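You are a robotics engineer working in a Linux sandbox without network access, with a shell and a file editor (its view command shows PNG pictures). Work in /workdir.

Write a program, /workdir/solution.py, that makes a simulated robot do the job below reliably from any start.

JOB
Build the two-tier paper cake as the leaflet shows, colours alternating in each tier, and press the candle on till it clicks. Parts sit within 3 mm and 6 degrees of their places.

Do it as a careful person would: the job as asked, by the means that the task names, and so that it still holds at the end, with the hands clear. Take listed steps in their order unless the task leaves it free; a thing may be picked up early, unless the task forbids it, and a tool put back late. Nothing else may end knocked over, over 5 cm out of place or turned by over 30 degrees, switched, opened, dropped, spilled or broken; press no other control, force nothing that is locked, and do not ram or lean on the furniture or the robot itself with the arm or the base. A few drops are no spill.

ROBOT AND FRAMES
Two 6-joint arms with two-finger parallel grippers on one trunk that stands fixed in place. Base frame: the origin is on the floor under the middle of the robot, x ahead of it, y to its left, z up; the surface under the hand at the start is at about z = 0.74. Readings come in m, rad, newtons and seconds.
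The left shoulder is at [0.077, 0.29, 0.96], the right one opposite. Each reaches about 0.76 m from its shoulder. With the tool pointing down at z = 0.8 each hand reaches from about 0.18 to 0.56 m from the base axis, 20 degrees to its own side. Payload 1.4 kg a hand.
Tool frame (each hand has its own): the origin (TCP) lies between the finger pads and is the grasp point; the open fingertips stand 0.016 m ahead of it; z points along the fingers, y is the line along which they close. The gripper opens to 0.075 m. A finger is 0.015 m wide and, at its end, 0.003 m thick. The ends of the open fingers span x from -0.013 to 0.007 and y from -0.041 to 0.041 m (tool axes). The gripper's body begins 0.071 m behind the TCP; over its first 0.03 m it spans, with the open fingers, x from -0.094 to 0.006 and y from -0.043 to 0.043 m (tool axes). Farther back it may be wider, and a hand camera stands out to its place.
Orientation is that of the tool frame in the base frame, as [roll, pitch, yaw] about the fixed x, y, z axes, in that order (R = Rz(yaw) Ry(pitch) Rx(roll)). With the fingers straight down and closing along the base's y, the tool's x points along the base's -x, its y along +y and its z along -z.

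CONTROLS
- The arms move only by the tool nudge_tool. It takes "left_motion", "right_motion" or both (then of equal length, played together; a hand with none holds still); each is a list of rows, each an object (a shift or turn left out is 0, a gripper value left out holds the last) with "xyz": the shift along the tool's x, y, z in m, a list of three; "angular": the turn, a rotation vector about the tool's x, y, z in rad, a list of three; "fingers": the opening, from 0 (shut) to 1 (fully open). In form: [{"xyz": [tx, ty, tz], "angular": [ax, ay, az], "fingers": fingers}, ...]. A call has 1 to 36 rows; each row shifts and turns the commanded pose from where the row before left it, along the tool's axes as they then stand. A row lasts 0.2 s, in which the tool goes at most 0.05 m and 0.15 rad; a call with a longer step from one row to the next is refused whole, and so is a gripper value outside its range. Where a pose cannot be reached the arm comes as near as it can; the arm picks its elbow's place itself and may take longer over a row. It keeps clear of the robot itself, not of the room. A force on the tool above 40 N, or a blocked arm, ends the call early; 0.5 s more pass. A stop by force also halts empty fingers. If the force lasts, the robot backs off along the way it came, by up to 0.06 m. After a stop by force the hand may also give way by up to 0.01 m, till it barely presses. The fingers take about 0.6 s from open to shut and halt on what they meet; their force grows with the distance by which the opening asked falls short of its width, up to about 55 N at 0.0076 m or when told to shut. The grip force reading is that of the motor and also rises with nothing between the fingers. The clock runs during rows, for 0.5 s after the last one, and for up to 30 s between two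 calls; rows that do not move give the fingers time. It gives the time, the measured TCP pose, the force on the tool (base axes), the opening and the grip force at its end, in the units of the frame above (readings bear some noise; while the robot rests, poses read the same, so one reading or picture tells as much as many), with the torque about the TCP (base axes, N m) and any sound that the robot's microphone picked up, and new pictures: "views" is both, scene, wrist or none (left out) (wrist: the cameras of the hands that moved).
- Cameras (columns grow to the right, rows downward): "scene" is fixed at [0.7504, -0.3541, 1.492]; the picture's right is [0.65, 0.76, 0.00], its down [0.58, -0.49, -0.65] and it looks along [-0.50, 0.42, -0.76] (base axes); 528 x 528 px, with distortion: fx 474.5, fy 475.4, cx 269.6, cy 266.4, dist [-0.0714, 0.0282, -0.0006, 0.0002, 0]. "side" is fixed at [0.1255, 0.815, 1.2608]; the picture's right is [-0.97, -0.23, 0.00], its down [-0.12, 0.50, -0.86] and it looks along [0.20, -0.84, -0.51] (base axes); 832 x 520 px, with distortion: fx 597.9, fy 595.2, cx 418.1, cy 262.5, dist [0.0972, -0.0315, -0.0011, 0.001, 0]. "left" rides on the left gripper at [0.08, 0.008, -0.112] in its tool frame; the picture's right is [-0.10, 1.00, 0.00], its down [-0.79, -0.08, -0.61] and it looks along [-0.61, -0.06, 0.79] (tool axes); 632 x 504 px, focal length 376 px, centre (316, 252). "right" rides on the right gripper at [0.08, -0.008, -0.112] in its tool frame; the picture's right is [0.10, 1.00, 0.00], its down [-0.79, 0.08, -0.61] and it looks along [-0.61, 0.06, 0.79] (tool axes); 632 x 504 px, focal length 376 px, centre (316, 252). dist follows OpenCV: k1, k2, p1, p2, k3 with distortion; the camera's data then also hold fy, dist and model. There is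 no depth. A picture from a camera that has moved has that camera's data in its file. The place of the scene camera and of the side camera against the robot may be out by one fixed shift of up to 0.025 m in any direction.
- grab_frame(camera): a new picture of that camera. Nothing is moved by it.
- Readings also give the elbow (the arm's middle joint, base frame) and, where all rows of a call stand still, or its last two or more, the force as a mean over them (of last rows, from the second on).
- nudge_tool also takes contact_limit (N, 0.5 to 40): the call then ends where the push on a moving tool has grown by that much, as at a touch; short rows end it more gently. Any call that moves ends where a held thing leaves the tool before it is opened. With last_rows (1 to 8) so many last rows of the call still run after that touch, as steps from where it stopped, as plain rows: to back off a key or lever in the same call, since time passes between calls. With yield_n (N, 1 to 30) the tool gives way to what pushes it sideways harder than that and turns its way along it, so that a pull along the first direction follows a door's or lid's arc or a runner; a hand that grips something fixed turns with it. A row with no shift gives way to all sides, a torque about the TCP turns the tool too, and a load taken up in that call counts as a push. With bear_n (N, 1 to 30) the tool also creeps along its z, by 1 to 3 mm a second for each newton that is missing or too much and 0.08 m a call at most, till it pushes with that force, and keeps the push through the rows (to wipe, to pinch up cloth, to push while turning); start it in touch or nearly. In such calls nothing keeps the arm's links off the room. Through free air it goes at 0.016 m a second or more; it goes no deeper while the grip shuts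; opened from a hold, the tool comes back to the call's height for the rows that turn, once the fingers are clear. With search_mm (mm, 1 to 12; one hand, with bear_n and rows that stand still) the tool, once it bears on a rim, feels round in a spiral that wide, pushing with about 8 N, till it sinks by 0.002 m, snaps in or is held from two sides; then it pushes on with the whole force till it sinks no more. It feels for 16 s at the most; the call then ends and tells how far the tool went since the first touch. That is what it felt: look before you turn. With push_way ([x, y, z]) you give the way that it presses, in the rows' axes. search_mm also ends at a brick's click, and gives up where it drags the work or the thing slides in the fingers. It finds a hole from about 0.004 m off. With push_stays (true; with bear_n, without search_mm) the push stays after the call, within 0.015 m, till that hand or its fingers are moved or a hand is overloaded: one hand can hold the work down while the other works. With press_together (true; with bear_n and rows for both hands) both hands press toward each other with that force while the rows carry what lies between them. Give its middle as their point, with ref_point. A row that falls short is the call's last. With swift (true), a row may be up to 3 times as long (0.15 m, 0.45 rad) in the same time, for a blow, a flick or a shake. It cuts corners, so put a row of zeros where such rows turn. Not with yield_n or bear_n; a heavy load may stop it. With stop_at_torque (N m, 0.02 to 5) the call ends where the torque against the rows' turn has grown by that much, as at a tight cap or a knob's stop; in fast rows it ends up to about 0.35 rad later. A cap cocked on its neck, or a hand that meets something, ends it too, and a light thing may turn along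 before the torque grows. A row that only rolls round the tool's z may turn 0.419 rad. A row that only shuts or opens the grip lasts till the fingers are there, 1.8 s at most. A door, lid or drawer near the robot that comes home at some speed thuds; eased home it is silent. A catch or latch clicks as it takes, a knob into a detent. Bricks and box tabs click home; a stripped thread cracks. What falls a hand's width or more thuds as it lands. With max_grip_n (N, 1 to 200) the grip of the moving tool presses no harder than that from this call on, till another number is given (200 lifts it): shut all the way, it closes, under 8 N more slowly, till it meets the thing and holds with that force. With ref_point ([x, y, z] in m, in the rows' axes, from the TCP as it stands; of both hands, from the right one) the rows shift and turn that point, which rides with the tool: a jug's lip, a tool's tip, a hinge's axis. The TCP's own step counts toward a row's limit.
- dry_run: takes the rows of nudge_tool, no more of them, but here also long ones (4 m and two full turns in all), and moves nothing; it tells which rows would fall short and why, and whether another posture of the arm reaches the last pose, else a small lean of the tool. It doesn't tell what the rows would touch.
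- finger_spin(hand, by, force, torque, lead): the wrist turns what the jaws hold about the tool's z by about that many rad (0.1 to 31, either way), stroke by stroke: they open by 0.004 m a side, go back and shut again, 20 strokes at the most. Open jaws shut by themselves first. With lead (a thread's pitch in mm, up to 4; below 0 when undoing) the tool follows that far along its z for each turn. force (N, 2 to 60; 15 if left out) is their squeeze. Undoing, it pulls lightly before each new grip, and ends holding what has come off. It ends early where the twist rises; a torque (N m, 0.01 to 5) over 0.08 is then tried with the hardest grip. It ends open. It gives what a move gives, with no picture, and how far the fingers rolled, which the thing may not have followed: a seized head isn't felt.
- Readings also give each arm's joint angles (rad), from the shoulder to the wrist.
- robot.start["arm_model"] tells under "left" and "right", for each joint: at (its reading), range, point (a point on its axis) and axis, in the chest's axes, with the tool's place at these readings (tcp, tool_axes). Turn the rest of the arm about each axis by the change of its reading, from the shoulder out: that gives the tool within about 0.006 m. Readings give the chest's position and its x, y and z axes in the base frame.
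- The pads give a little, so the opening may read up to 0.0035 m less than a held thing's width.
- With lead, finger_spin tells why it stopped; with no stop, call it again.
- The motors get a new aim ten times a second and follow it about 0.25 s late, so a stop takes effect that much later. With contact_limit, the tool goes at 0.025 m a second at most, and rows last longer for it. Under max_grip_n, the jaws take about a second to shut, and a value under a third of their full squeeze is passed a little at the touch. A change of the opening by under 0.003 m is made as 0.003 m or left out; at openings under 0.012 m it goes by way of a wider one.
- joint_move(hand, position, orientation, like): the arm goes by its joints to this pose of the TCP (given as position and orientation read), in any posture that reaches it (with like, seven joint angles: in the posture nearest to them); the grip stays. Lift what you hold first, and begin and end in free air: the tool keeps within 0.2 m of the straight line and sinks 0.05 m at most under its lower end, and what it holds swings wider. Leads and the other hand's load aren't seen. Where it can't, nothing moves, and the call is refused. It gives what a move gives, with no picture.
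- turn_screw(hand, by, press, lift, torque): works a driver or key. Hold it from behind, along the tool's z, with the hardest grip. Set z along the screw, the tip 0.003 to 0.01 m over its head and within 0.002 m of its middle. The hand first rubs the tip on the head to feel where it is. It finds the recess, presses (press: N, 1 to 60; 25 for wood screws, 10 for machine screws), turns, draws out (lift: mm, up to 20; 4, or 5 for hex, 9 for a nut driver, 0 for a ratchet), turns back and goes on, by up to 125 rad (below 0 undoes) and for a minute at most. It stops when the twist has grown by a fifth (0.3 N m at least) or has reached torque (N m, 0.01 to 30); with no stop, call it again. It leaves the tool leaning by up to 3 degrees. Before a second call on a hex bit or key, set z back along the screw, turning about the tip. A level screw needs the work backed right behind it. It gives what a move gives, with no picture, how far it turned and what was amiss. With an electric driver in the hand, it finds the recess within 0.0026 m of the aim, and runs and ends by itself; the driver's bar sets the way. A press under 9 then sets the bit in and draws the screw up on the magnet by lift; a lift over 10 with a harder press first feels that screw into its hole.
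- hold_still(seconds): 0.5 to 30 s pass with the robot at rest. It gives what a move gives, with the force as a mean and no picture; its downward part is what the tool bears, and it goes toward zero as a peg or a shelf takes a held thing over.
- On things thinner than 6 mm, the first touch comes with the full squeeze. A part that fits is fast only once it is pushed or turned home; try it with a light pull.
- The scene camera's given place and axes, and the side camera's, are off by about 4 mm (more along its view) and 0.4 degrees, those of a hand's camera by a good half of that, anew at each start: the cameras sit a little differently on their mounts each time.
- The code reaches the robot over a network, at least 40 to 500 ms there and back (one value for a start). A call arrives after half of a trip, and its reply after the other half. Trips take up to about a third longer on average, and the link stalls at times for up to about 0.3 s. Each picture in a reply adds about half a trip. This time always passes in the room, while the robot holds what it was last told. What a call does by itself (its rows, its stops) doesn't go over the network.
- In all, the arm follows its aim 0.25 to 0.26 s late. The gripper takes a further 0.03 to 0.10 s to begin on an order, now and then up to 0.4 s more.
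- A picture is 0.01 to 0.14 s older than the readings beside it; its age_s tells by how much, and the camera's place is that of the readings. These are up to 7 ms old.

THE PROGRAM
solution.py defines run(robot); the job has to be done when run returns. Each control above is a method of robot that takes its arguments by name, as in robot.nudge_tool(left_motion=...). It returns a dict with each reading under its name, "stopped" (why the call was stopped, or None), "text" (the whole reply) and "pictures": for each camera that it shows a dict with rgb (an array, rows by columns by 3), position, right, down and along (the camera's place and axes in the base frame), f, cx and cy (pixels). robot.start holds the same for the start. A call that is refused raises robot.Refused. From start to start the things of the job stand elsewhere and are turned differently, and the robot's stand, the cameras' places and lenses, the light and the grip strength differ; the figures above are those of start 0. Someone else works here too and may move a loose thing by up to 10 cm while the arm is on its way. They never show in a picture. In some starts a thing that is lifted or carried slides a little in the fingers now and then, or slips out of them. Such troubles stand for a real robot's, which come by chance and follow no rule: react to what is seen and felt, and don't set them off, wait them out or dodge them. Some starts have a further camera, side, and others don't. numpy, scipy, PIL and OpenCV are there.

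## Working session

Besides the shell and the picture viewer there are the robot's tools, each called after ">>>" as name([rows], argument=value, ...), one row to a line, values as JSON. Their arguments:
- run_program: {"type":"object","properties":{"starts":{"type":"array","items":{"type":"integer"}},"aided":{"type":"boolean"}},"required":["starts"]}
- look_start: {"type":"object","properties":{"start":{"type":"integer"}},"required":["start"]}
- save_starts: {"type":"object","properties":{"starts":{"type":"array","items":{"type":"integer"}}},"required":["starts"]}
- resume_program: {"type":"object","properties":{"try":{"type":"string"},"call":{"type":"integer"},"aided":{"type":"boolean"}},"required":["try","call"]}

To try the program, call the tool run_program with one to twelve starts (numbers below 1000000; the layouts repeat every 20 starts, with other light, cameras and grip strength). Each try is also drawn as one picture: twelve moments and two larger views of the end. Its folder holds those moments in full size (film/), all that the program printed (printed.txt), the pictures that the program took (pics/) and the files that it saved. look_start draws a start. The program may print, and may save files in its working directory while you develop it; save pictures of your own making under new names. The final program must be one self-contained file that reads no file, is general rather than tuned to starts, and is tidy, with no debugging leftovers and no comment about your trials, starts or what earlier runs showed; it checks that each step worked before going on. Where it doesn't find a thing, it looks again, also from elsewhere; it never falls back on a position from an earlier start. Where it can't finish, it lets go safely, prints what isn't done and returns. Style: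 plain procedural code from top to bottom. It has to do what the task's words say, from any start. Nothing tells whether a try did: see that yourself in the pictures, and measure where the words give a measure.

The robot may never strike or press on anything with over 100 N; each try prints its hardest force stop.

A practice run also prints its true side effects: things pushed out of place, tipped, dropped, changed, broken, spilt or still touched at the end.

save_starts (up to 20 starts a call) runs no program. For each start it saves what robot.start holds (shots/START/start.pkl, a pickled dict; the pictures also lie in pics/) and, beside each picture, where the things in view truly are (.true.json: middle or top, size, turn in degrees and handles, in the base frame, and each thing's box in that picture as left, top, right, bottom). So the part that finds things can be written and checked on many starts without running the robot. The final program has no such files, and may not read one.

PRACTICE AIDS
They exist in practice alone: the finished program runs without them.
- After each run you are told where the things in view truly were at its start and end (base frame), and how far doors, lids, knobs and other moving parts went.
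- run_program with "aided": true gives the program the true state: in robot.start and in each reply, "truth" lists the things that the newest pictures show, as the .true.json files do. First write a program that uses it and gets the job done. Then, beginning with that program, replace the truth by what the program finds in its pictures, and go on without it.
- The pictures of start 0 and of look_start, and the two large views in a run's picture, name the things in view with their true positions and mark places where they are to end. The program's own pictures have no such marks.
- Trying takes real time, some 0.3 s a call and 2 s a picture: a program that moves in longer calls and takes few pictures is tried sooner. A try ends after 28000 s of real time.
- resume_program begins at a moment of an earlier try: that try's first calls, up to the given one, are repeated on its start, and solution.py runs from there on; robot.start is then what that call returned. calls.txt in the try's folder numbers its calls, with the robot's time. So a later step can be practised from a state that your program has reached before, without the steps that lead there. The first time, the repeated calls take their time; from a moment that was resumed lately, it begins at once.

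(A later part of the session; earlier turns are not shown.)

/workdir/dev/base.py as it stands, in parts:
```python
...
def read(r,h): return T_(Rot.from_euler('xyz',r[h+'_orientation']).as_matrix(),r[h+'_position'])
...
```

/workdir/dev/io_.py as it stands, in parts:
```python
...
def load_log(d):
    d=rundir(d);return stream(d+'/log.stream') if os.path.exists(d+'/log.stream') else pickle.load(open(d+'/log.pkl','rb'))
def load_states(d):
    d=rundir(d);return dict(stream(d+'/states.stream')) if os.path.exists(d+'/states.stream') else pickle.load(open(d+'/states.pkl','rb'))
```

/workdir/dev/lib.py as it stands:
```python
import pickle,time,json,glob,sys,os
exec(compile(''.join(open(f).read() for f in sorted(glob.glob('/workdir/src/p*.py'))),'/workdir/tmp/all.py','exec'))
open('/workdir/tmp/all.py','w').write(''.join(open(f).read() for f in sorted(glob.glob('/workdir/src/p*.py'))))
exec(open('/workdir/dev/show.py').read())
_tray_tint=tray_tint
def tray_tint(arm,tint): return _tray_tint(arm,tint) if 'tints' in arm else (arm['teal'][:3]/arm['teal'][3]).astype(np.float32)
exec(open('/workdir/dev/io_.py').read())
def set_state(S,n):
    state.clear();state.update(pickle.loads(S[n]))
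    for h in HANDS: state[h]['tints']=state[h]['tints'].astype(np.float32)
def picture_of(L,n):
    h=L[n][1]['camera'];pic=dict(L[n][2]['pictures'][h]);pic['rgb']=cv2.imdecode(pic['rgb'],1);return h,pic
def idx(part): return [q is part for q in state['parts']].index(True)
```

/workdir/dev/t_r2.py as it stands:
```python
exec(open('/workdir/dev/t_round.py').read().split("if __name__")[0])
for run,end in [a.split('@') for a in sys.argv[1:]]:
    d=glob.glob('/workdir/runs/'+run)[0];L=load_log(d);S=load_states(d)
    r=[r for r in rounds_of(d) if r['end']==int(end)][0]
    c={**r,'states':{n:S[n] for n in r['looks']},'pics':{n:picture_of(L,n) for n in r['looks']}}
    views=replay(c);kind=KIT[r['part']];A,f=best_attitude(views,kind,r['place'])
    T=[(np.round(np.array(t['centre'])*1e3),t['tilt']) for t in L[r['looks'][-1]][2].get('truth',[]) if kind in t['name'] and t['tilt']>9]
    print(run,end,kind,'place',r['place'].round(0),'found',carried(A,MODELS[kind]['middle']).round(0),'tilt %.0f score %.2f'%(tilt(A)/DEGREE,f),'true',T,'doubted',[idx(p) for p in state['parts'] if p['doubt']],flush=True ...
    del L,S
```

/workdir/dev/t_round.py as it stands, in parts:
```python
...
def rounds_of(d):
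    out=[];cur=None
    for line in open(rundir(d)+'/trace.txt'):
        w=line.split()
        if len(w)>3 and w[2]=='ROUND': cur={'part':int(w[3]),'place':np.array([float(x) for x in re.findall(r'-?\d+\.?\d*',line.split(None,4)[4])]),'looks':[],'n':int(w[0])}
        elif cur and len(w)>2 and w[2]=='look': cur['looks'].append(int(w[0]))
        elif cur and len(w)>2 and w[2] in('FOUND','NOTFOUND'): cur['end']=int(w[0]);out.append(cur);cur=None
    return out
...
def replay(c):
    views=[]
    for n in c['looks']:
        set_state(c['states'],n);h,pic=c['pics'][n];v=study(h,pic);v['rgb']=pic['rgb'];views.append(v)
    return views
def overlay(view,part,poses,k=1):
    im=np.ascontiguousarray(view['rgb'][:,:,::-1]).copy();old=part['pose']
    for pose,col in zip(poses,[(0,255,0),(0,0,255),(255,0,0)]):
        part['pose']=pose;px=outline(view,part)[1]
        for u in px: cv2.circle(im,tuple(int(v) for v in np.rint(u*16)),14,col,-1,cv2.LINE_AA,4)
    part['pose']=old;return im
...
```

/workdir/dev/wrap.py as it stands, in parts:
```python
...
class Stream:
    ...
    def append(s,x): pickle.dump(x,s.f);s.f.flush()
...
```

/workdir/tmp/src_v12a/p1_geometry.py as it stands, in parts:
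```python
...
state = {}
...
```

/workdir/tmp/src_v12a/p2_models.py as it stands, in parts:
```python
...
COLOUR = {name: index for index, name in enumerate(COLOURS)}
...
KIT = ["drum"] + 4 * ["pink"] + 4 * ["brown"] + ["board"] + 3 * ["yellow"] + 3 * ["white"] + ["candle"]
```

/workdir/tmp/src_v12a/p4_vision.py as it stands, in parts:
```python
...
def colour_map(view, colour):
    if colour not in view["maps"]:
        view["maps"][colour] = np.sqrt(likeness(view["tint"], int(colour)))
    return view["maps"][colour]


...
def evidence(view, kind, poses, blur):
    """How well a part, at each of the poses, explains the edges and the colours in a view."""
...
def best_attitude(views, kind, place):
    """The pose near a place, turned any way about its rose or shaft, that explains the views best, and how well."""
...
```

View /workdir/tmp/a.png

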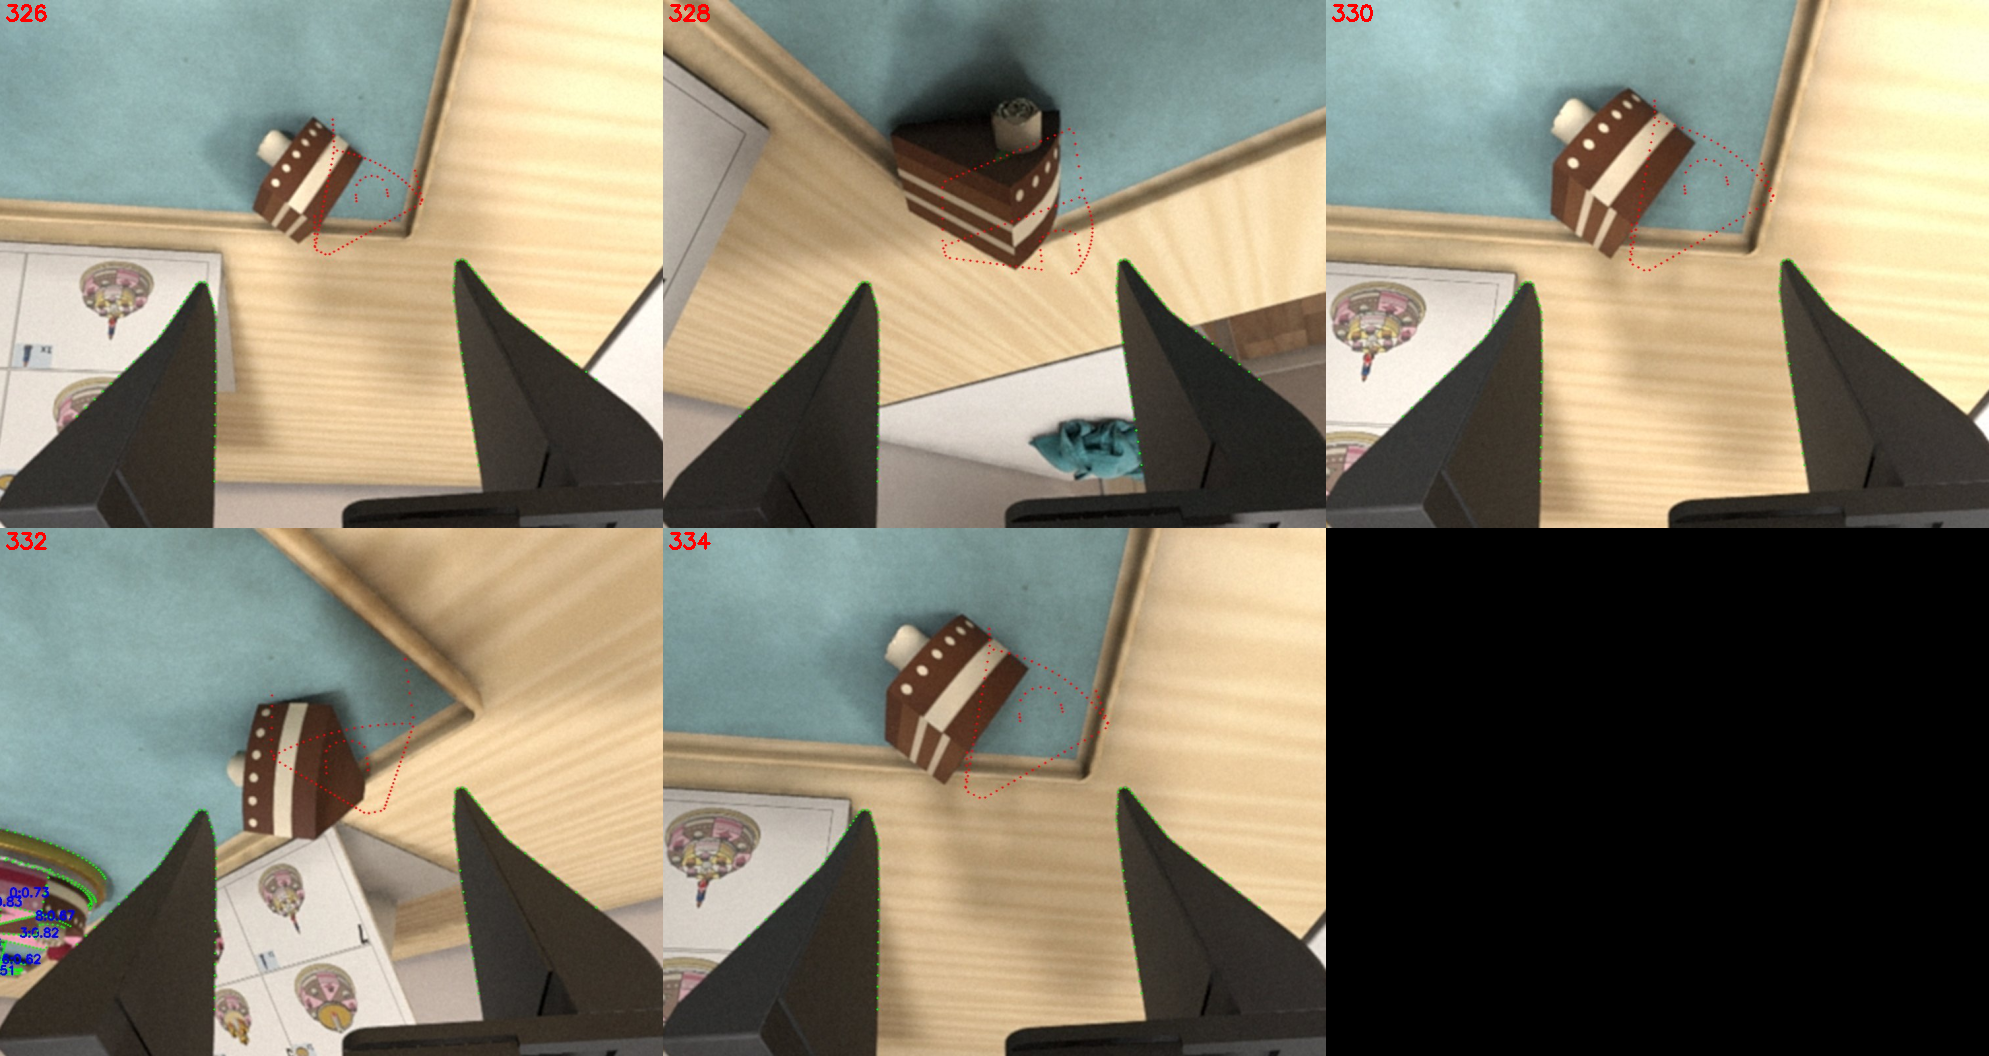

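View /workdir/tmp/m.png

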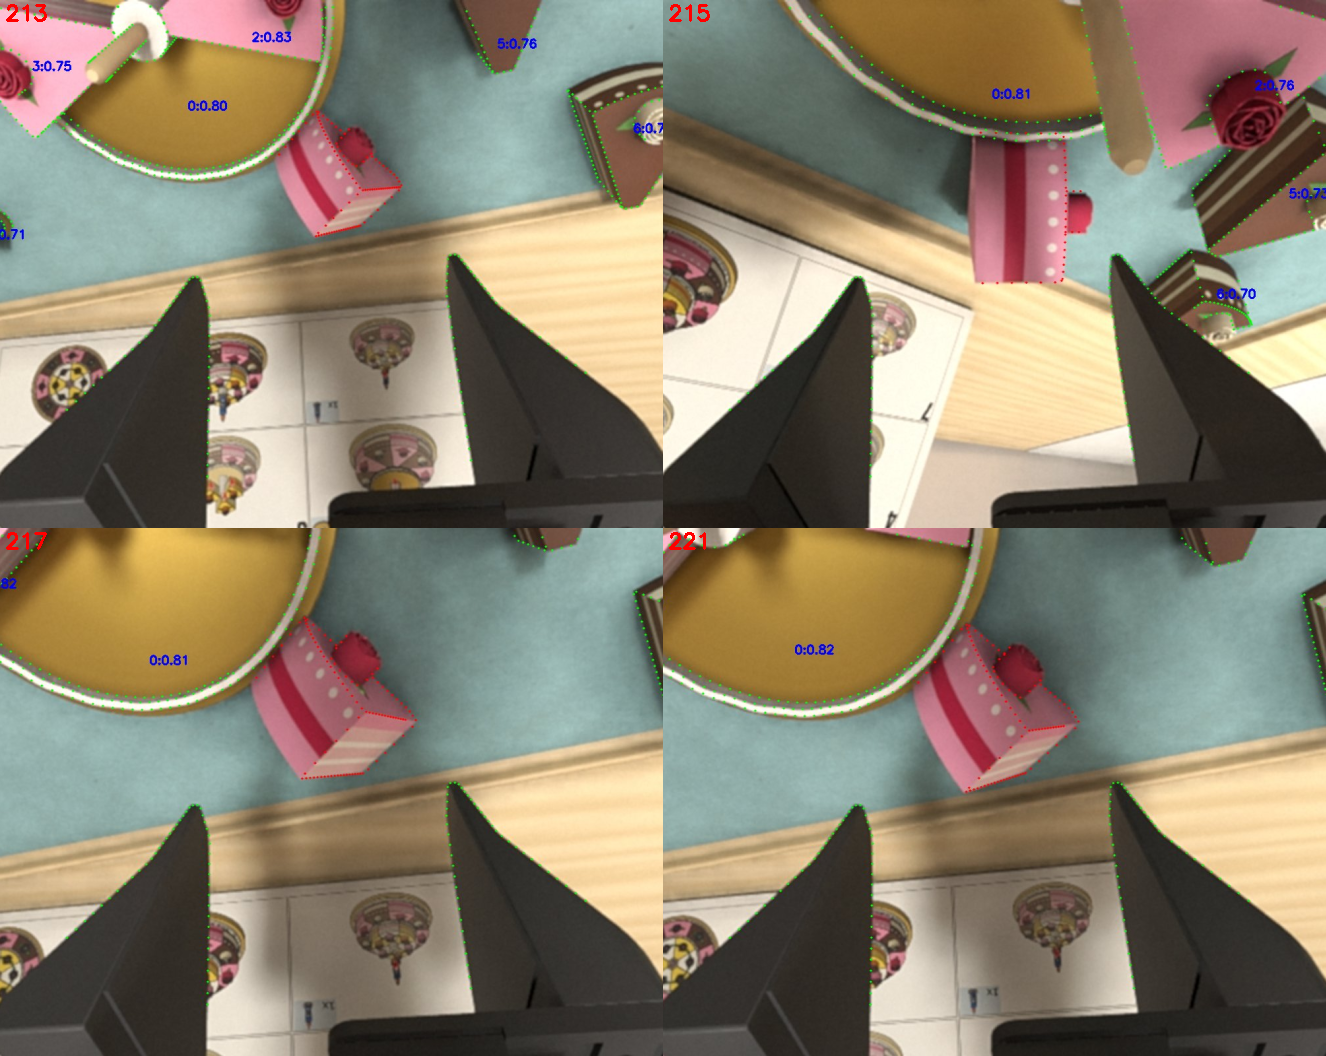

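```bash
cd /workdir && cat dev/t_round.py | head -60; OMP_NUM_THREADS=1 python3 dev/t_r2.py 045_start392@334 045_start386@224; grep -n "skin\|posts" src/p2*.py; sed -n 1,45p src/p2*.py
```

```text
# t_round.py : replay look_round offline -> views saved; overlay of best attitudes
exec(open('/workdir/dev/lib.py').read())
import re
def rounds_of(d):
    out=[];cur=None
    for line in open(rundir(d)+'/trace.txt'):
        w=line.split()
        if len(w)>3 and w[2]=='ROUND': cur={'part':int(w[3]),'place':np.array([float(x) for x in re.findall(r'-?\d+\.?\d*',line.split(None,4)[4])]),'looks':[],'n':int(w[0])}
        elif cur and len(w)>2 and w[2]=='look': cur['looks'].append(int(w[0]))
        elif cur and len(w)>2 and w[2] in('FOUND','NOTFOUND'): cur['end']=int(w[0]);out.append(cur);cur=None
    return out
def cases(prefix):
    C=[]
    for d in sorted(glob.glob('/workdir/runs/%s*'%prefix)):
        L=load_log(d);S=load_states(d);seen=set()
        for r in rounds_of(d):
            if len(r['looks'])<2: continue
            kind=KIT[r['part']]
            T=[t for n in r['looks'] for t in L[n][2].get('truth',[]) if kind in t['name'] and norm(np.array(t['centre'])[:2]*1e3-r['place'][:2])<45 and (t['tilt']>9 or t['foot_top_z'][0]>0.755)]
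            if kind=='candle': continue
            if T and r['part'] not in seen:
                seen.add(r['part']);C.append({**r,'run':d[-12:],'truth':T[-1],'states':{n:S[n] for n in r['looks']},'pics':{n:picture_of(L,n) for n in r['looks']}})
    return C
def replay(c):
    views=[]
    for n in c['looks']:
        set_state(c['states'],n);h,pic=c['pics'][n];v=study(h,pic);v['rgb']=pic['rgb'];views.append(v)
    return views
def overlay(view,part,poses,k=1):
    im=np.ascontiguousarray(view['rgb'][:,:,::-1]).copy();old=part['pose']
    for pose,col in zip(poses,[(0,255,0),(0,0,255),(255,0,0)]):
        part['pose']=pose;px=outline(view,part)[1]
        for u in px: cv2.circle(im,tuple(int(v) for v in np.rint(u*16)),14,col,-1,cv2.LINE_AA,4)
    part['pose']=old;return im
if __name__=='__main__' and sys.argv[1:2]==['collect']:
    C=sum((cases(p) for p in sys.argv[3:]),[]);pickle.dump(C,open(sys.argv[2],'wb'));print([(c['run'],c['n'],KIT[c['part']],c['truth']['tilt']) for c in C])
045_start392 334 brown place [547. 436. 765.] found [532. 407. 780.] tilt 72 score 0.46 true [(array([535., 400., 766.]), 108)] doubted [6]
045_start386 224 brown place [378. 157. 765.] found [253. 101. 800.] tilt 62 score 0.34 true [(array([363., 245., 781.]), 90)] doubted [5]
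86:    skin = sum((patch([radius], z, 5, colour, half=0.3) for z in (4, height - 2)), [])
87:    skin += sum((patch([0.45 * radius, 0.9 * radius], z, 3, colour, half=0.35) for z in (0, height)), [])
89:    return {"edges": np.array(edges), "faces": np.array(faces), "skin": np.array(skin), "round": False,
90:            "posts": [(rose_x, 9.3, height + 2, rose_top - 2, 3, rose)],
108:    return {"edges": np.array(edges), "faces": np.array(faces), "skin": np.array(faces[:20]), "round": True,
109:            "posts": [(0, hub, floor, hub_top, 10, "tube")],
117:    model["posts"] += [(0, 4, 52.3, 103, 12, "wood"), (0, 4, 104, 113, 6, "wood")]
135:    return {"edges": np.array(edges), "faces": np.array(faces), "skin": np.array(patch([7.4], 25, 8, "wax")),
136:            "round": True, "posts": [(0, 7.4, 3.85, 45.1, 16, "wax"), (0, 4.1, 53, 58, 3, "flame")],
150:    return {"edges": np.array(edges), "posts": [], "middle": NONE}
# ---------------------------------------------------------------- models of the parts

# log(R/G), log(B/G) and log(G) against the tray's teal, then the spread of each
COLOURS = {
    "any": (0.00, 0.00, 0.00, 9.0, 9.0, 9.0),
    "paint": (0.00, 0.00, 0.00, 9.0, 9.0, 9.0),
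    "teal": (0.00, 0.00, -0.10, 0.06, 0.06, 0.6),
    "gold": (0.45, -0.77, -0.35, 0.10, 0.14, 0.8),
    "paper": (0.23, -0.05, 0.05, 0.09, 0.11, 0.6),
    "tube": (0.23, -0.08, -0.30, 0.10, 0.14, 0.7),
    "wood": (0.40, -0.35, -0.40, 0.13, 0.18, 0.8),
    "blue": (-0.25, 0.37, -0.65, 0.16, 0.11, 0.8),
    "wax": (-0.03, 0.22, -0.45, 0.22, 0.13, 0.8),
    "flame": (0.70, -1.10, -0.45, 0.14, 0.30, 0.8),
    "finger": (0.22, -0.05, -1.60, 0.16, 0.16, 0.6),
    "pink": (0.61, 0.13, -0.25, 0.12, 0.07, 0.7),
    "pink rose": (1.30, 0.28, -1.60, 0.30, 0.16, 0.8),
    "brown": (0.55, -0.20, -0.95, 0.09, 0.08, 0.6),
    "brown rose": (0.30, -0.18, -0.40, 0.10, 0.09, 0.7),
    "yellow": (0.37, -0.90, -0.05, 0.08, 0.16, 0.65),
    "yellow rose": (0.85, -0.69, -0.90, 0.18, 0.20, 0.7),
    "white": (0.24, -0.03, 0.05, 0.07, 0.06, 0.6),
    "white rose": (0.76, 0.20, -0.90, 0.18, 0.10, 0.7),
}
COLOUR_TABLE = np.array(list(COLOURS.values()), np.float32)
COLOUR = {name: index for index, name in enumerate(COLOURS)}


def line(a, b, count, inward, facing, colour):
    """Outline samples: point, tangent, way into the coloured face, face normal, colour."""
    a, b = np.array(a, float), np.array(b, float)
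    return [np.r_[a + (i + 0.5) / count * (b - a), (b - a) / norm(b - a), inward, facing, COLOUR[colour]]
            for i in range(count)]


def spokes(count, half=np.pi):
    angles = ((np.arange(count) + 0.5) / count * 2 - 1) * half
    return np.c_[np.cos(angles), np.sin(angles), np.zeros(count)]


def circle(radius, z, count, inward, facing, colour, x=0.0, half=np.pi):
    """As line; inward is (radial, upward) and facing is radial."""
    return [np.r_[radius * out + (x, 0, z), skew(UP) @ out, inward[0] * out + inward[1] * UP,
                  facing * out, COLOUR[colour]] for out in spokes(count, half)]
```

```bash
cd /workdir && sed -n 45,95p src/p2*.py; cat > dev/t_r3.py <<'EOF'
exec(open('/workdir/dev/t_round.py').read().split("if __name__")[0])
run,end=sys.argv[1].split('@')
d=glob.glob('/workdir/runs/'+run)[0];L=load_log(d);S=load_states(d)
r=[r for r in rounds_of(d) if r['end']==int(end)][0]
c={**r,'states':{n:S[n] for n in r['looks']},'pics':{n:picture_of(L,n) for n in r['looks']}}
views=replay(c);kind=KIT[r['part']];A,f=best_attitude(views,kind,r['place']);part=state['parts'][r['part']]
print(f,[evidence(v,kind,A[None],2)[0].round(2) for v in views])
rows=[]
for v in views:
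    im=overlay(v,part,[A])
    m=np.dstack([colour_map(v,COLOUR['teal']),colour_map(v,COLOUR[kind+' rose']),colour_map(v,COLOUR[kind])])*255
    rows.append(np.vstack([im[:400],m[:400].astype(np.uint8)]))
cv2.imwrite('/workdir/tmp/m.png',cv2.resize(np.hstack(rows),None,fx=.75,fy=.75))
EOF
OMP_NUM_THREADS=1 python3 dev/t_r3.py 045_start392@334
```

```text
def patch(radii, z, count, colour, x=0.0, half=np.pi, sign=1):
    """Samples of a level face: point and colour; a negative colour must be absent there."""
    return [np.r_[radius * out + (x, 0, z), sign * COLOUR[colour]]
            for radius in radii for out in spokes(count, half)]


def prism(corners, low, high):
    """A convex solid as planes: outward normal and offset."""
    corners = np.array(corners, float)[:, :2]
    sides = np.roll(corners, -1, 0) - corners
    normals = np.c_[sides[:, 1], -sides[:, 0]] / norm(sides, axis=1)[:, None]
    walls = np.c_[normals, np.zeros(len(corners)), (normals * corners).sum(1)]
    return np.vstack([walls, (0, 0, 1, high), (0, 0, -1, -low)])


def cylinder(radius, low, high, x=0.0, count=12):
    return prism(radius * spokes(count) + (x, 0, 0), low, high)


def wedge_model(colour, tip, corner, radius, height, rose_x):
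    rose, rose_top = colour + " rose", height + 13.7
    bend = ((radius - corner[0]) ** 2 + corner[1] ** 2) / (2 * (radius - corner[0]))
    half, count = np.arcsin(corner[1] / bend), round(radius / 4.3)
    edges = circle(bend, height, count, (-1, 0), 0, colour, radius - bend, half)
    edges += line((tip[0], -tip[1], height), (*tip, height), 3, (1, 0, 0), NONE, colour)
    edges += circle(9.3, height, 16, (0, 1), 1, rose, rose_x)
    edges += [np.r_[edge[:2], 0, edge[3:9], -UP, COLOUR["any"]] for edge in edges[:count]]
    faces = patch([3], rose_top, 4, rose, rose_x) + patch([6.5], rose_top, 8, rose, rose_x)
    faces += patch([radius + 5], height, 5, colour, half=0.35, sign=-1)
    for side in (-1, 1):
        a, b = np.array([tip[0], side * tip[1], 0]), np.array([corner[0], side * corner[1], 0])
        out = side * skew(UP) @ (b - a) / norm(b - a)
        top = height * UP
        edges += line(a + top, b + top, count, -out, NONE, colour) + line(a, b, count, UP, out, "any")
        for foot in (a, b):
            edges += line(foot, foot + top, 6, (0.6 * radius, 0, 0) - foot, NONE, "any")
        for share in np.linspace(0.1, 0.92, 8):
            point = a + share * (b - a) + top
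            faces += [np.r_[point - 3.5 * out, COLOUR[colour]], np.r_[point + 4 * out, -COLOUR[colour]]]
    skin = sum((patch([radius], z, 5, colour, half=0.3) for z in (4, height - 2)), [])
    skin += sum((patch([0.45 * radius, 0.9 * radius], z, 3, colour, half=0.35) for z in (0, height)), [])
    corners = np.vstack([(*tip, 0), (tip[0], -tip[1], 0), bend * spokes(5, half * 1.25) + (radius - bend, 0, 0)])
    return {"edges": np.array(edges), "faces": np.array(faces), "skin": np.array(skin), "round": False,
            "posts": [(rose_x, 9.3, height + 2, rose_top - 2, 3, rose)],
            "solids": [prism(corners, 0, height), cylinder(9, height, rose_top, rose_x)],
            "bulk": np.array([(rose_x, 9, rose_top), (0.67 * radius, 1.15 * corner[1], height - 4),
                              (0.33 * radius, 18, height - 4)]),
            "middle": np.array([(tip[0] + radius) / 2, 0, height / 2]), "size": radius * 0.53,
            "grip": np.array([rose_x, 0, height + 2.5]), "width": 18.0, "height": height,
0.46093260571596834 [np.float64(0.41), np.float64(0.57), np.float64(0.39), np.float64(0.5)]
```

View /workdir/tmp/m.png

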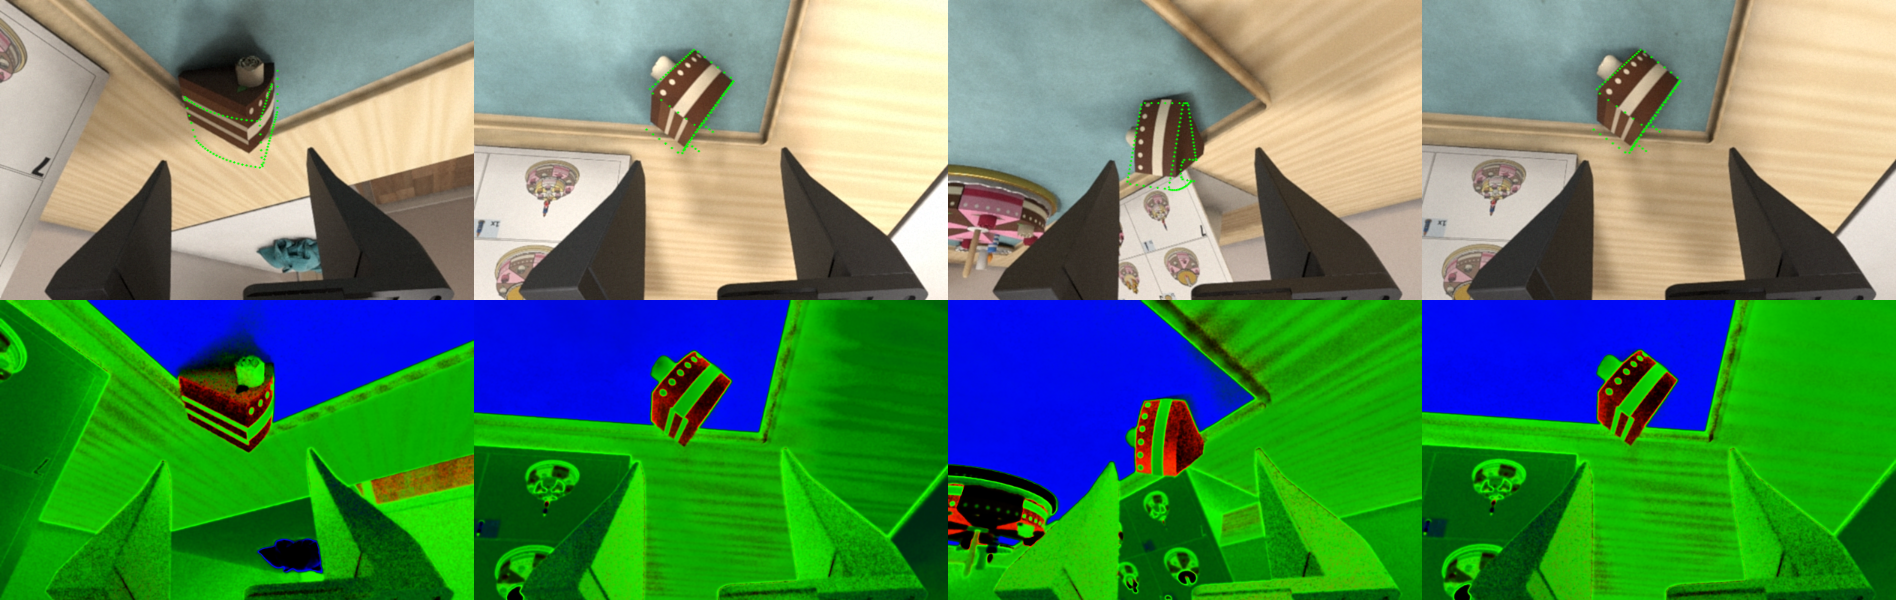

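```bash
cd /workdir && cat dev/t_up4.py; cat dev/t_up7.py; ls -la tmp/cases.pkl tmp/ups2.pkl; ls dev/t_r1.py && cat dev/t_r1.py
```

```text
exec(open('/workdir/dev/lib.py').read())
import re
out=[]
for d in sorted(glob.glob('/workdir/runs/04[0-9]_*')):
    lines=[l.split() for l in open(d+'/trace.txt') if ' UPRIGHT ' in l]
    if not lines: continue
    S=load_states(d);seen=[]
    for l in lines:
        key='plan'+l[0]
        if key not in S or not l[3].isdigit(): continue
        set_state(S,key);p=state['parts'][int(l[3])]
        m=middle_of(p)
        if not lies(p) or any(norm(m-s)<15 for s in seen): continue
        seen.append(m);out.append((d,key,int(l[3]),S[key]));print(d[-3:],key,p['kind'],m.round(0),l[4:7])
pickle.dump(out,open('/workdir/tmp/ups2.pkl','wb'))
exec(open('/workdir/dev/t_up.py').read().split('CS=[]')[0])
for d,key,i,st in pickle.load(open('/workdir/tmp/ups2.pkl','rb')):
    if d[-12:-9]+d[-3:]+key not in sys.argv[1:]: continue
    set_state({0:st},0);part=state['parts'][i]
    model=MODELS[part["kind"]];opened, shut = gripper_points(width_of(part) + OPEN_BY), gripper_points(width_of(part))
    spots=free_spots(part,-8,12);print(d[-3:],[s[:2].astype(int).tolist() for s in spots])
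    for hand, side in product(HANDS, (-1, 1)):
        arm=state[hand];cylinders=obstacles(hand,part)
        sideways = frame(NONE, (side * np.pi / 2, 0, 0)) @ frame(-10 * UP)
        grasps = [frame((model["grip"][0], 0, width_of(part) / 2), spin * UP) @ sideways for spin in SPINS]
        costs = [min(tool_cost(arm, part["pose"] @ grasp, 60, opened, cylinders * (1, 1, 1, share)) + 20 * (1 - share) for share in (1, 0.9, 0.7)) for grasp in grasps]
        best=np.argmin(costs)
        if costs[best]==np.inf: continue
        for deg in (30,38,45):
          tipped = frame(NONE, deg * DEGREE * np.cross(UP, grasps[best][:3, 2])) @ frame(-model["middle"]);c=collections.Counter()
          for spot, turn in product(spots, SPINS):
            goal = frame(spot - carried(tipped, model["edges"][:, :3])[:, 2].min() * UP, turn * UP) @ tipped
            tool, room = goal @ grasps[best], clearance(carried(goal, model["edges"][::3, :3] * (1, 1, 0)), cylinders[1:])
            w=why(arm,tool,60,shut,cylinders)
            if w=='ok': w='ok/'+why(arm,drawn_off(tool),60,shut,cylinders)+('' if room>3 else '/noroom')
            c[w]+=1
          print('  ',hand,side,deg,'spin',best*15,dict(c))
-rw-r--r-- 1 agent agent 36936904 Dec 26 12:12 tmp/cases.pkl
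-rw-r--r-- 1 agent agent 35506420 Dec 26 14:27 tmp/ups2.pkl
dev/t_r1.py
exec(open('/workdir/dev/t_round.py').read())
rows=[]
for c in pickle.load(open(sys.argv[1],'rb')):
    views=replay(c);part=state['parts'][c['part']];t=time.time();kind=part['kind']
    A,f=best_attitude(views,kind,np.array(c['truth']['centre'])*1e3+(20,-20,0))
    print(c['run'],kind,'truth tilt',c['truth']['tilt'],'yaw',c['truth']['yaw'],'found',int(tilt(A)/DEGREE),int(heading(A)/DEGREE),'score %.2f'%f,'%.0f s'%(time.time()-t),
          '' if 'pose' not in c else 'off %.0f deg, true score %.2f'%(turn_between(kind,A,c['pose'])/DEGREE,np.mean([evidence(v,kind,c['pose'][None],2) for v in views])))
    row=[]
    for v in views:
        im=overlay(v,part,[A]);place=np.array(c['truth']['centre'])*1e3
        u=np.clip(project(v,place).astype(int),120,v['size']-120);crop=lambda a:a[u[1]-120:u[1]+120,u[0]-120:u[0]+120]
        row+=[crop(im)]
    while len(row)<4: row.append(row[0]*0)
    rows.append(np.hstack(row[:4]))
if len(rows)%2: rows.append(rows[0]*0)
cv2.imwrite('/workdir/tmp/m.png',np.vstack([np.hstack(rows[i:i+2]) for i in range(0,len(rows),2)]))
```

```bash
cd /workdir && sed -i 's/04\[0-9\]_/04[3-9]_/' dev/t_up4.py && OMP_NUM_THREADS=1 python3 dev/t_up4.py | cut -c1-110; sed -n 1,20p dev/t_up.py; cat dev/t_up5.py
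```

```text
346 plan168 pink [481. -11. 766.] ['None']
347 plan147 pink [532. 177. 762.] ['left', 'cost', '9.4']
347 plan321 brown [464. 344. 762.] ['left', 'cost', '3.2']
349 plan242 pink [409. 245. 764.] ['None']
350 plan220 pink [454.   1. 765.] ['left', 'cost', '4.9']
350 plan637 yellow [ 438. -161.  763.] ['None']
351 plan176 pink [388. 197. 782.] ['left', 'cost', '4.2']
351 plan569 yellow [ 343. -271.  761.] ['right', 'cost', '3.4']
354 plan147 pink [531. 375. 775.] ['None']
354 plan363 brown [389. 322. 782.] ['left', 'cost', '3.2']
354 plan578 yellow [430. -44. 761.] ['left', 'cost', '3.2']
355 plan107 pink [440.  59. 778.] ['None']
356 plan313 brown [424. 438. 761.] ['left', 'cost', '3.2']
349 plan841 white [344. 233. 765.] ['left', 'cost', '11.1']
350 plan153 pink [454.  -1. 765.] ['left', 'cost', '14.7']
355 plan156 pink [392. 191. 763.] ['left', 'cost', '12.6']
355 plan379 brown [486. 331. 781.] ['left', 'cost', '11.1']
357 plan326 brown [395. 335. 782.] ['left', 'cost', '11.0']
358 plan155 pink [354. 404. 765.] ['left', 'cost', '11.2']
358 plan337 brown [373. 420. 782.] ['left', 'cost', '11.0']
358 plan526 yellow [ 391. -229.  760.] ['right', 'cost', '14.5']
358 plan550 yellow [ 435. -126.  761.] ['None']
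359 plan157 pink [594. 159. 771.] ['left', 'cost', '14.0']
359 plan184 pink [585. 390. 764.] ['left', 'cost', '14.6']
359 plan393 brown [562. 403. 764.] ['left', 'cost', '11.4']
359 plan605 yellow [ 451. -113.  760.] ['right', 'cost', '17.5']
372 plan162 pink [505. -46. 766.] ['None']
373 plan197 pink [523. 390. 782.] ['left', 'cost', '11.4']
373 plan386 brown [492. 391. 763.] ['left', 'cost', '11.0']
373 plan730 white [470. 417. 760.] ['left', 'cost', '11.0']
380 plan191 pink [388. 167. 764.] ['None']
380 plan238 pink [401. 177. 764.] ['left', 'cost', '12.8']
380 plan988 brown [396. 371. 782.] ['left', 'cost', '11.1']
380 plan1251 yellow [ 435. -239.  761.] ['right', 'cost', '13.2']
381 plan161 pink [504. 321. 764.] ['None']
381 plan339 brown [409. 421. 764.] ['left', 'cost', '11.0']
381 plan522 yellow [423. 462. 766.] ['left', 'cost', '11.2']
383 plan159 pink [370. 427. 764.] ['left', 'cost', '18.4']
383 plan343 brown [366. 333. 781.] ['left', 'cost', '11.1']
385 plan161 pink [484. 259. 768.] ['None']
386 plan1006 brown [390. 145. 826.] ['None']
386 plan1231 brown [392. 131. 818.] ['None']
389 plan176 pink [408. 214. 763.] ['left', 'cost', '18.2']
392 plan157 pink [523. -39. 782.] ['left', 'cost', '20.0']
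397 plan445 yellow [ 462. -185.  767.] ['right', 'cost', '11.2']
exec(open('/workdir/dev/lib.py').read())
import collections,re
def reaches(*a): return True
def why(arm,tool,rise,points,cyl):
    high,short=joints_for(arm,shifted(tool,rise*UP))
    if short>0 or high[2]<LEAST_ELBOW: return 'reach'
    low=joints_for(arm,tool)[0]
    if min(joint_room(arm,high),joint_room(arm,low))<.07:
        r=np.minimum(np.minimum(high-arm['range'][:,0],arm['range'][:,1]-high),np.minimum(low-arm['range'][:,0],arm['range'][:,1]-low));return 'joint%d'%r.argmin()
    P_=carried(tool,points)
    if clearance(P_,cyl[:1])<4: return 'floor'
    if clearance(P_,cyl)<4: return 'parts'
    return 'ok'
CS=[]
for d in sorted(sum((glob.glob('/workdir/runs/%s*'%p) for p in sys.argv[1:]),[])):
    S=load_states(d);last=None
    for line in open(d+'/trace.txt'):
        w=line.split()
        if len(w)>3 and w[2]=='ROUND': last=int(w[3])
        if len(w)>3 and w[2]=='PLAN' and last:
exec(open('/workdir/dev/t_up.py').read().split('CS=[]')[0])
for d,key,i,st in pickle.load(open('/workdir/tmp/ups2.pkl','rb')):
    if d[-12:-9]+d[-3:]+key not in sys.argv[1:]: continue
    set_state({0:st},0);part=state['parts'][i]
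    model, points = MODELS[part["kind"]], gripper_points(width_of(part)+OPEN_BY)
    spots=free_spots(part,-8,12)
    print(d[-3:],key,part['kind'],middle_of(part).round(0),'axis',part['pose'][:3,2].round(2),'x',part['pose'][:3,0].round(2),'drum',middle_of(only('drum')).round(0),'spots',len(spots))
    print('   near',[(p['kind'],middle_of(p)[:2].round(0).tolist()) for p in known_parts() if p is not part and p['seat'] is None and norm(middle_of(p)-middle_of(part))<130])
    for hand, side in product(HANDS, (-1, 1)):
        cyl=obstacles(hand,part)
        sideways = frame(NONE, (side * np.pi / 2, 0, 0)) @ frame(-10 * UP)
        grasps = [frame((model["grip"][0], 0, width_of(part) / 2), spin * UP) @ sideways for spin in SPINS]
        o=[]
        for g in grasps:
            t=part['pose']@g
            if t[2,2]>-.5: continue
            w=why(state[hand],t,60,points,cyl)
            o.append('%.0f:%s'%(180-tilt(t)/DEGREE,w+('%.0f'%clearance(carried(t,points),cyl[1:]) if w=='parts' else '')))
        print('  ',hand,side,' '.join(o))
```

```bash
cd /workdir && sed -i 's/\[:2\])<45 and/[:2])<110 and/' dev/t_round.py && OMP_NUM_THREADS=1 python3 dev/t_round.py collect tmp/cases2.pkl 043 044 045 | cut -c1-2500
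```

```text
[('043_start346', 94, 'pink', 90), ('043_start347', 83, 'pink', 90), ('043_start347', 285, 'brown', 90), ('043_start347', 467, 'yellow', 90), ('043_start349', 76, 'pink', 90), ('043_start349', 170, 'pink', 90), ('043_start350', 138, 'pink', 0), ('043_start350', 210, 'pink', 0), ('043_start350', 368, 'brown', 90), ('043_start350', 576, 'yellow', 71), ('043_start351', 141, 'pink', 90), ('043_start351', 526, 'yellow', 90), ('043_start354', 55, 'pink', 90), ('043_start354', 355, 'brown', 90), ('043_start354', 570, 'yellow', 90), ('043_start355', 99, 'pink', 0), ('043_start355', 208, 'pink', 0), ('043_start355', 329, 'pink', 0), ('043_start356', 107, 'pink', 90), ('043_start356', 272, 'brown', 90), ('043_start356', 443, 'yellow', 90), ('044_start349', 224, 'pink', 90), ('044_start349', 772, 'white', 90), ('044_start350', 145, 'pink', 0), ('044_start350', 303, 'brown', 90), ('044_start350', 565, 'yellow', 90), ('044_start355', 91, 'pink', 90), ('044_start355', 244, 'brown', 90), ('044_start357', 318, 'brown', 90), ('044_start357', 471, 'yellow', 90), ('044_start358', 117, 'pink', 90), ('044_start358', 329, 'brown', 90), ('044_start358', 518, 'yellow', 90), ('044_start359', 68, 'pink', 90), ('044_start359', 363, 'brown', 90), ('044_start359', 566, 'yellow', 90), ('044_start372', 59, 'pink', 90), ('044_start373', 189, 'pink', 90), ('044_start373', 301, 'brown', 90), ('044_start373', 622, 'white', 90), ('045_start380', 157, 'pink', 0), ('045_start380', 394, 'brown', 90), ('045_start380', 1176, 'yellow', 90), ('045_start381', 153, 'pink', 90), ('045_start381', 307, 'brown', 90), ('045_start381', 514, 'yellow', 90), ('045_start383', 149, 'pink', 90), ('045_start383', 279, 'brown', 90), ('045_start383', 470, 'yellow', 90), ('045_start385', 64, 'pink', 90), ('045_start386',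 216, 'brown', 90), ('045_start389', 103, 'pink', 90), ('045_start392', 54, 'pink', 90), ('045_start392', 326, 'brown', 108), ('045_start397', 437, 'yellow', 90)]
```

```bash
cd /workdir && OMP_NUM_THREADS=1 python3 dev/t_up5.py 045385plan161 044372plan162 | cut -c1-220;  OMP_NUM_THREADS=1 python3 dev/t_up7.py 045385plan161 044372plan162 | cut -c1-260; ls -la tmp/cases2.pkl
```

```text
372 plan162 pink [505. -46. 766.] axis [-0.88 -0.48 -0.  ] x [-0.45  0.83  0.33] drum [447.  93. 757.] spots 10
   near [('yellow', [395.0, -80.0]), ('candle', [502.0, -93.0])]
   left -1 19:reach 4:reach 11:reach 26:parts-1 41:parts-14 56:floor 49:reach 34:reach
   left 1 49:reach 34:reach 19:reach 4:reach 11:joint5 26:joint5 41:joint5 56:joint5
   right -1 19:reach 4:reach 11:reach 26:reach 41:reach 56:reach 49:reach 34:reach
   right 1 49:reach 34:reach 19:reach 4:reach 11:reach 26:reach 41:reach 56:reach
385 plan161 pink [484. 259. 768.] axis [-0.62  0.79  0.  ] x [-0.66 -0.52  0.54] drum [377. 176. 757.] spots 7
   near [('brown', [390.0, 346.0])]
   left -1 58:joint5 43:joint5 28:joint5 13:joint5 2:joint5 17:joint5 32:joint5 47:reach
   left 1 32:reach 47:reach 58:floor 43:parts-12 28:parts1 13:parts1 2:ok 17:joint3
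   right -1 58:joint5 43:joint5 28:reach 13:reach 2:reach 17:reach 32:reach 47:reach
   right 1 32:reach 47:reach 58:floor 43:reach 28:reach 13:reach 2:reach 17:reach
372 [[340, 0], [450, -40], [340, 180], [520, -20], [450, -120], [340, 260], [520, -140], [410, 340], [420, 410], [490, 420]]
385 [[440, -20], [430, 50], [490, 90], [300, 290], [480, 260], [470, 330], [370, 420]]
   left 1 30 spin 330 {'joint5': 31, 'parts': 43, 'reach': 71, 'ok/parts': 1, 'joint3': 17, 'floor': 4, 'ok/parts/noroom': 1}
   left 1 38 spin 330 {'joint5': 36, 'parts': 45, 'reach': 65, 'ok/parts': 1, 'joint2': 1, 'floor': 4, 'joint3': 14, 'ok/parts/noroom': 1, 'ok/joint3': 1}
   left 1 45 spin 330 {'joint5': 38, 'parts': 45, 'reach': 58, 'ok/ok': 1, 'joint2': 3, 'floor': 4, 'joint3': 15, 'ok/parts/noroom': 2, 'ok/parts': 2}
-rw-r--r-- 1 agent agent 378199862 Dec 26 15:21 tmp/cases2.pkl
```

```bash
cd /workdir && cat src/p1*.py | sed -n 1,81p; grep -n "GOOD_MATCH =\|FAIR_MATCH =\|GOOD_MATCH, FAIR" src/p*.py; grep -n "falls\|fell" src/p*.py | cut -c1-170
```

```text
"""Build the two-tier paper cake and press the candle on.

The hand cameras fit outline models of the parts. One Kalman filter holds the poses of the
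parts together with the errors of both arms, so every picture also calibrates the arm.
Lengths are in millimetres and angles in radians.
"""
from itertools import product

import cv2
import numpy as np
from numpy.linalg import inv, norm
from scipy.optimize import linear_sum_assignment
from scipy.spatial.transform import Rotation

HANDS = ("left", "right")
UP = np.array([0.0, 0.0, 1.0])
NONE = np.zeros(3)
DEGREE = np.pi / 180
TRAY_HEIGHT = 745.0

state = {}


# ---------------------------------------------------------------- frames

def rotation(vector):
    return cv2.Rodrigues(np.array(vector, float))[0]


def rotation_vector(matrix):
    return Rotation.from_matrix(matrix[:3, :3]).as_rotvec()


def frame(place=NONE, turn=NONE):
    pose = np.eye(4)
    pose[:3, :3] = rotation(turn) if np.ndim(turn) == 1 else turn
    pose[:3, 3] = place
    return pose


def shifted(pose, shift):
    return frame(shift) @ pose


def carried(pose, points):
    return np.asarray(points) @ pose[:3, :3].T + pose[:3, 3]


def skew(v):
    return np.array([[0, -v[2], v[1]], [v[2], 0, -v[0]], [-v[1], v[0], 0]])


def adjoint(pose):
    """Map a small shift and turn in the axes of pose to a twist about the base origin."""
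    matrix = np.zeros((6, 6))
    matrix[:3, :3] = matrix[3:, 3:] = pose[:3, :3]
    matrix[:3, 3:] = skew(pose[:3, 3]) @ pose[:3, :3]
    return matrix


def angle_about(axis, a, b):
    return np.arctan2(axis @ skew(a) @ b, a @ b - (a @ axis) * (b @ axis))


def wrapped(angle):
    return (angle + np.pi) % (2 * np.pi) - np.pi


def heading(pose):
    return np.arctan2(pose[1, 0], pose[0, 0])


def tilt(pose):
    return np.arccos(np.clip(pose[2, 2], -1, 1))


def between(a, b, share):
    turn = rotation_vector(a[:3, :3].T @ b[:3, :3])
    return frame(a[:3, 3] + share * (b[:3, 3] - a[:3, 3]), a[:3, :3] @ rotation(share * turn))


src/p4_vision.py:5:GOOD_MATCH, FAIR_MATCH = 0.58, 0.5
src/p4_vision.py:19:        state["parts"].append({"kind": kind, "pose": None, "hand": None, "doubt": True, "fell": False, "match": None,
src/p4_vision.py:405:    best = (0.72 if part["fell"] else 0.6, saved, None)
src/p4_vision.py:424:    if kind in state["falls"] and kind in LARGE + SMALL and drum["pose"] is not None:
src/p6_plan.py:138:    rests = [way["source"]] * (not part["fell"]) + rests_of(part, free_spots(part), SPINS) or [way["source"]]
src/p6_plan.py:146:    return part["fell"] or cv2.pointPolygonTest(state["tray"], middle_of(part)[:2], True) < 0
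src/p7_job.py:87:    part.update(hand=None, fell=False)
src/p7_job.py:178:            part.update(doubt=False, fell=True)
src/p7_job.py:186:            if part["doubt"] and not any(other["fell"] and not other["doubt"] for other in parts):
src/p7_job.py:188:                if part["doubt"] and (part["fell"] or twist) and part["kind"] != "drum":
src/p7_job.py:190:                if part["doubt"] and twist and part["kind"] in state["falls"]:
src/p7_job.py:191:                    look_round(part, state["falls"][part["kind"]], bar)
src/p7_job.py:193:            if not any(part["doubt"] for part in parts) or any(part["fell"] and not part["doubt"] for part in parts):
src/p7_job.py:273:        part.update(doubt=True, fell=True)
src/p7_job.py:274:        state["falls"][part["kind"]] = middle_of(part)
src/p7_job.py:328:    part.update(doubt=True, fell=True)
src/p7_job.py:458:                part.update(seat=None, doubt=True, fell=True)
src/p7_job.py:558:            part.update(seat=None, fell=part["doubt"])
src/p7_job.py:569:    urgent = [part for part in parts if on_cake(part) or part["fell"] and not lies(part)]
src/p7_job.py:658:    state.update(robot=robot, working=None, linked=False, clicked=False, falls={})
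```

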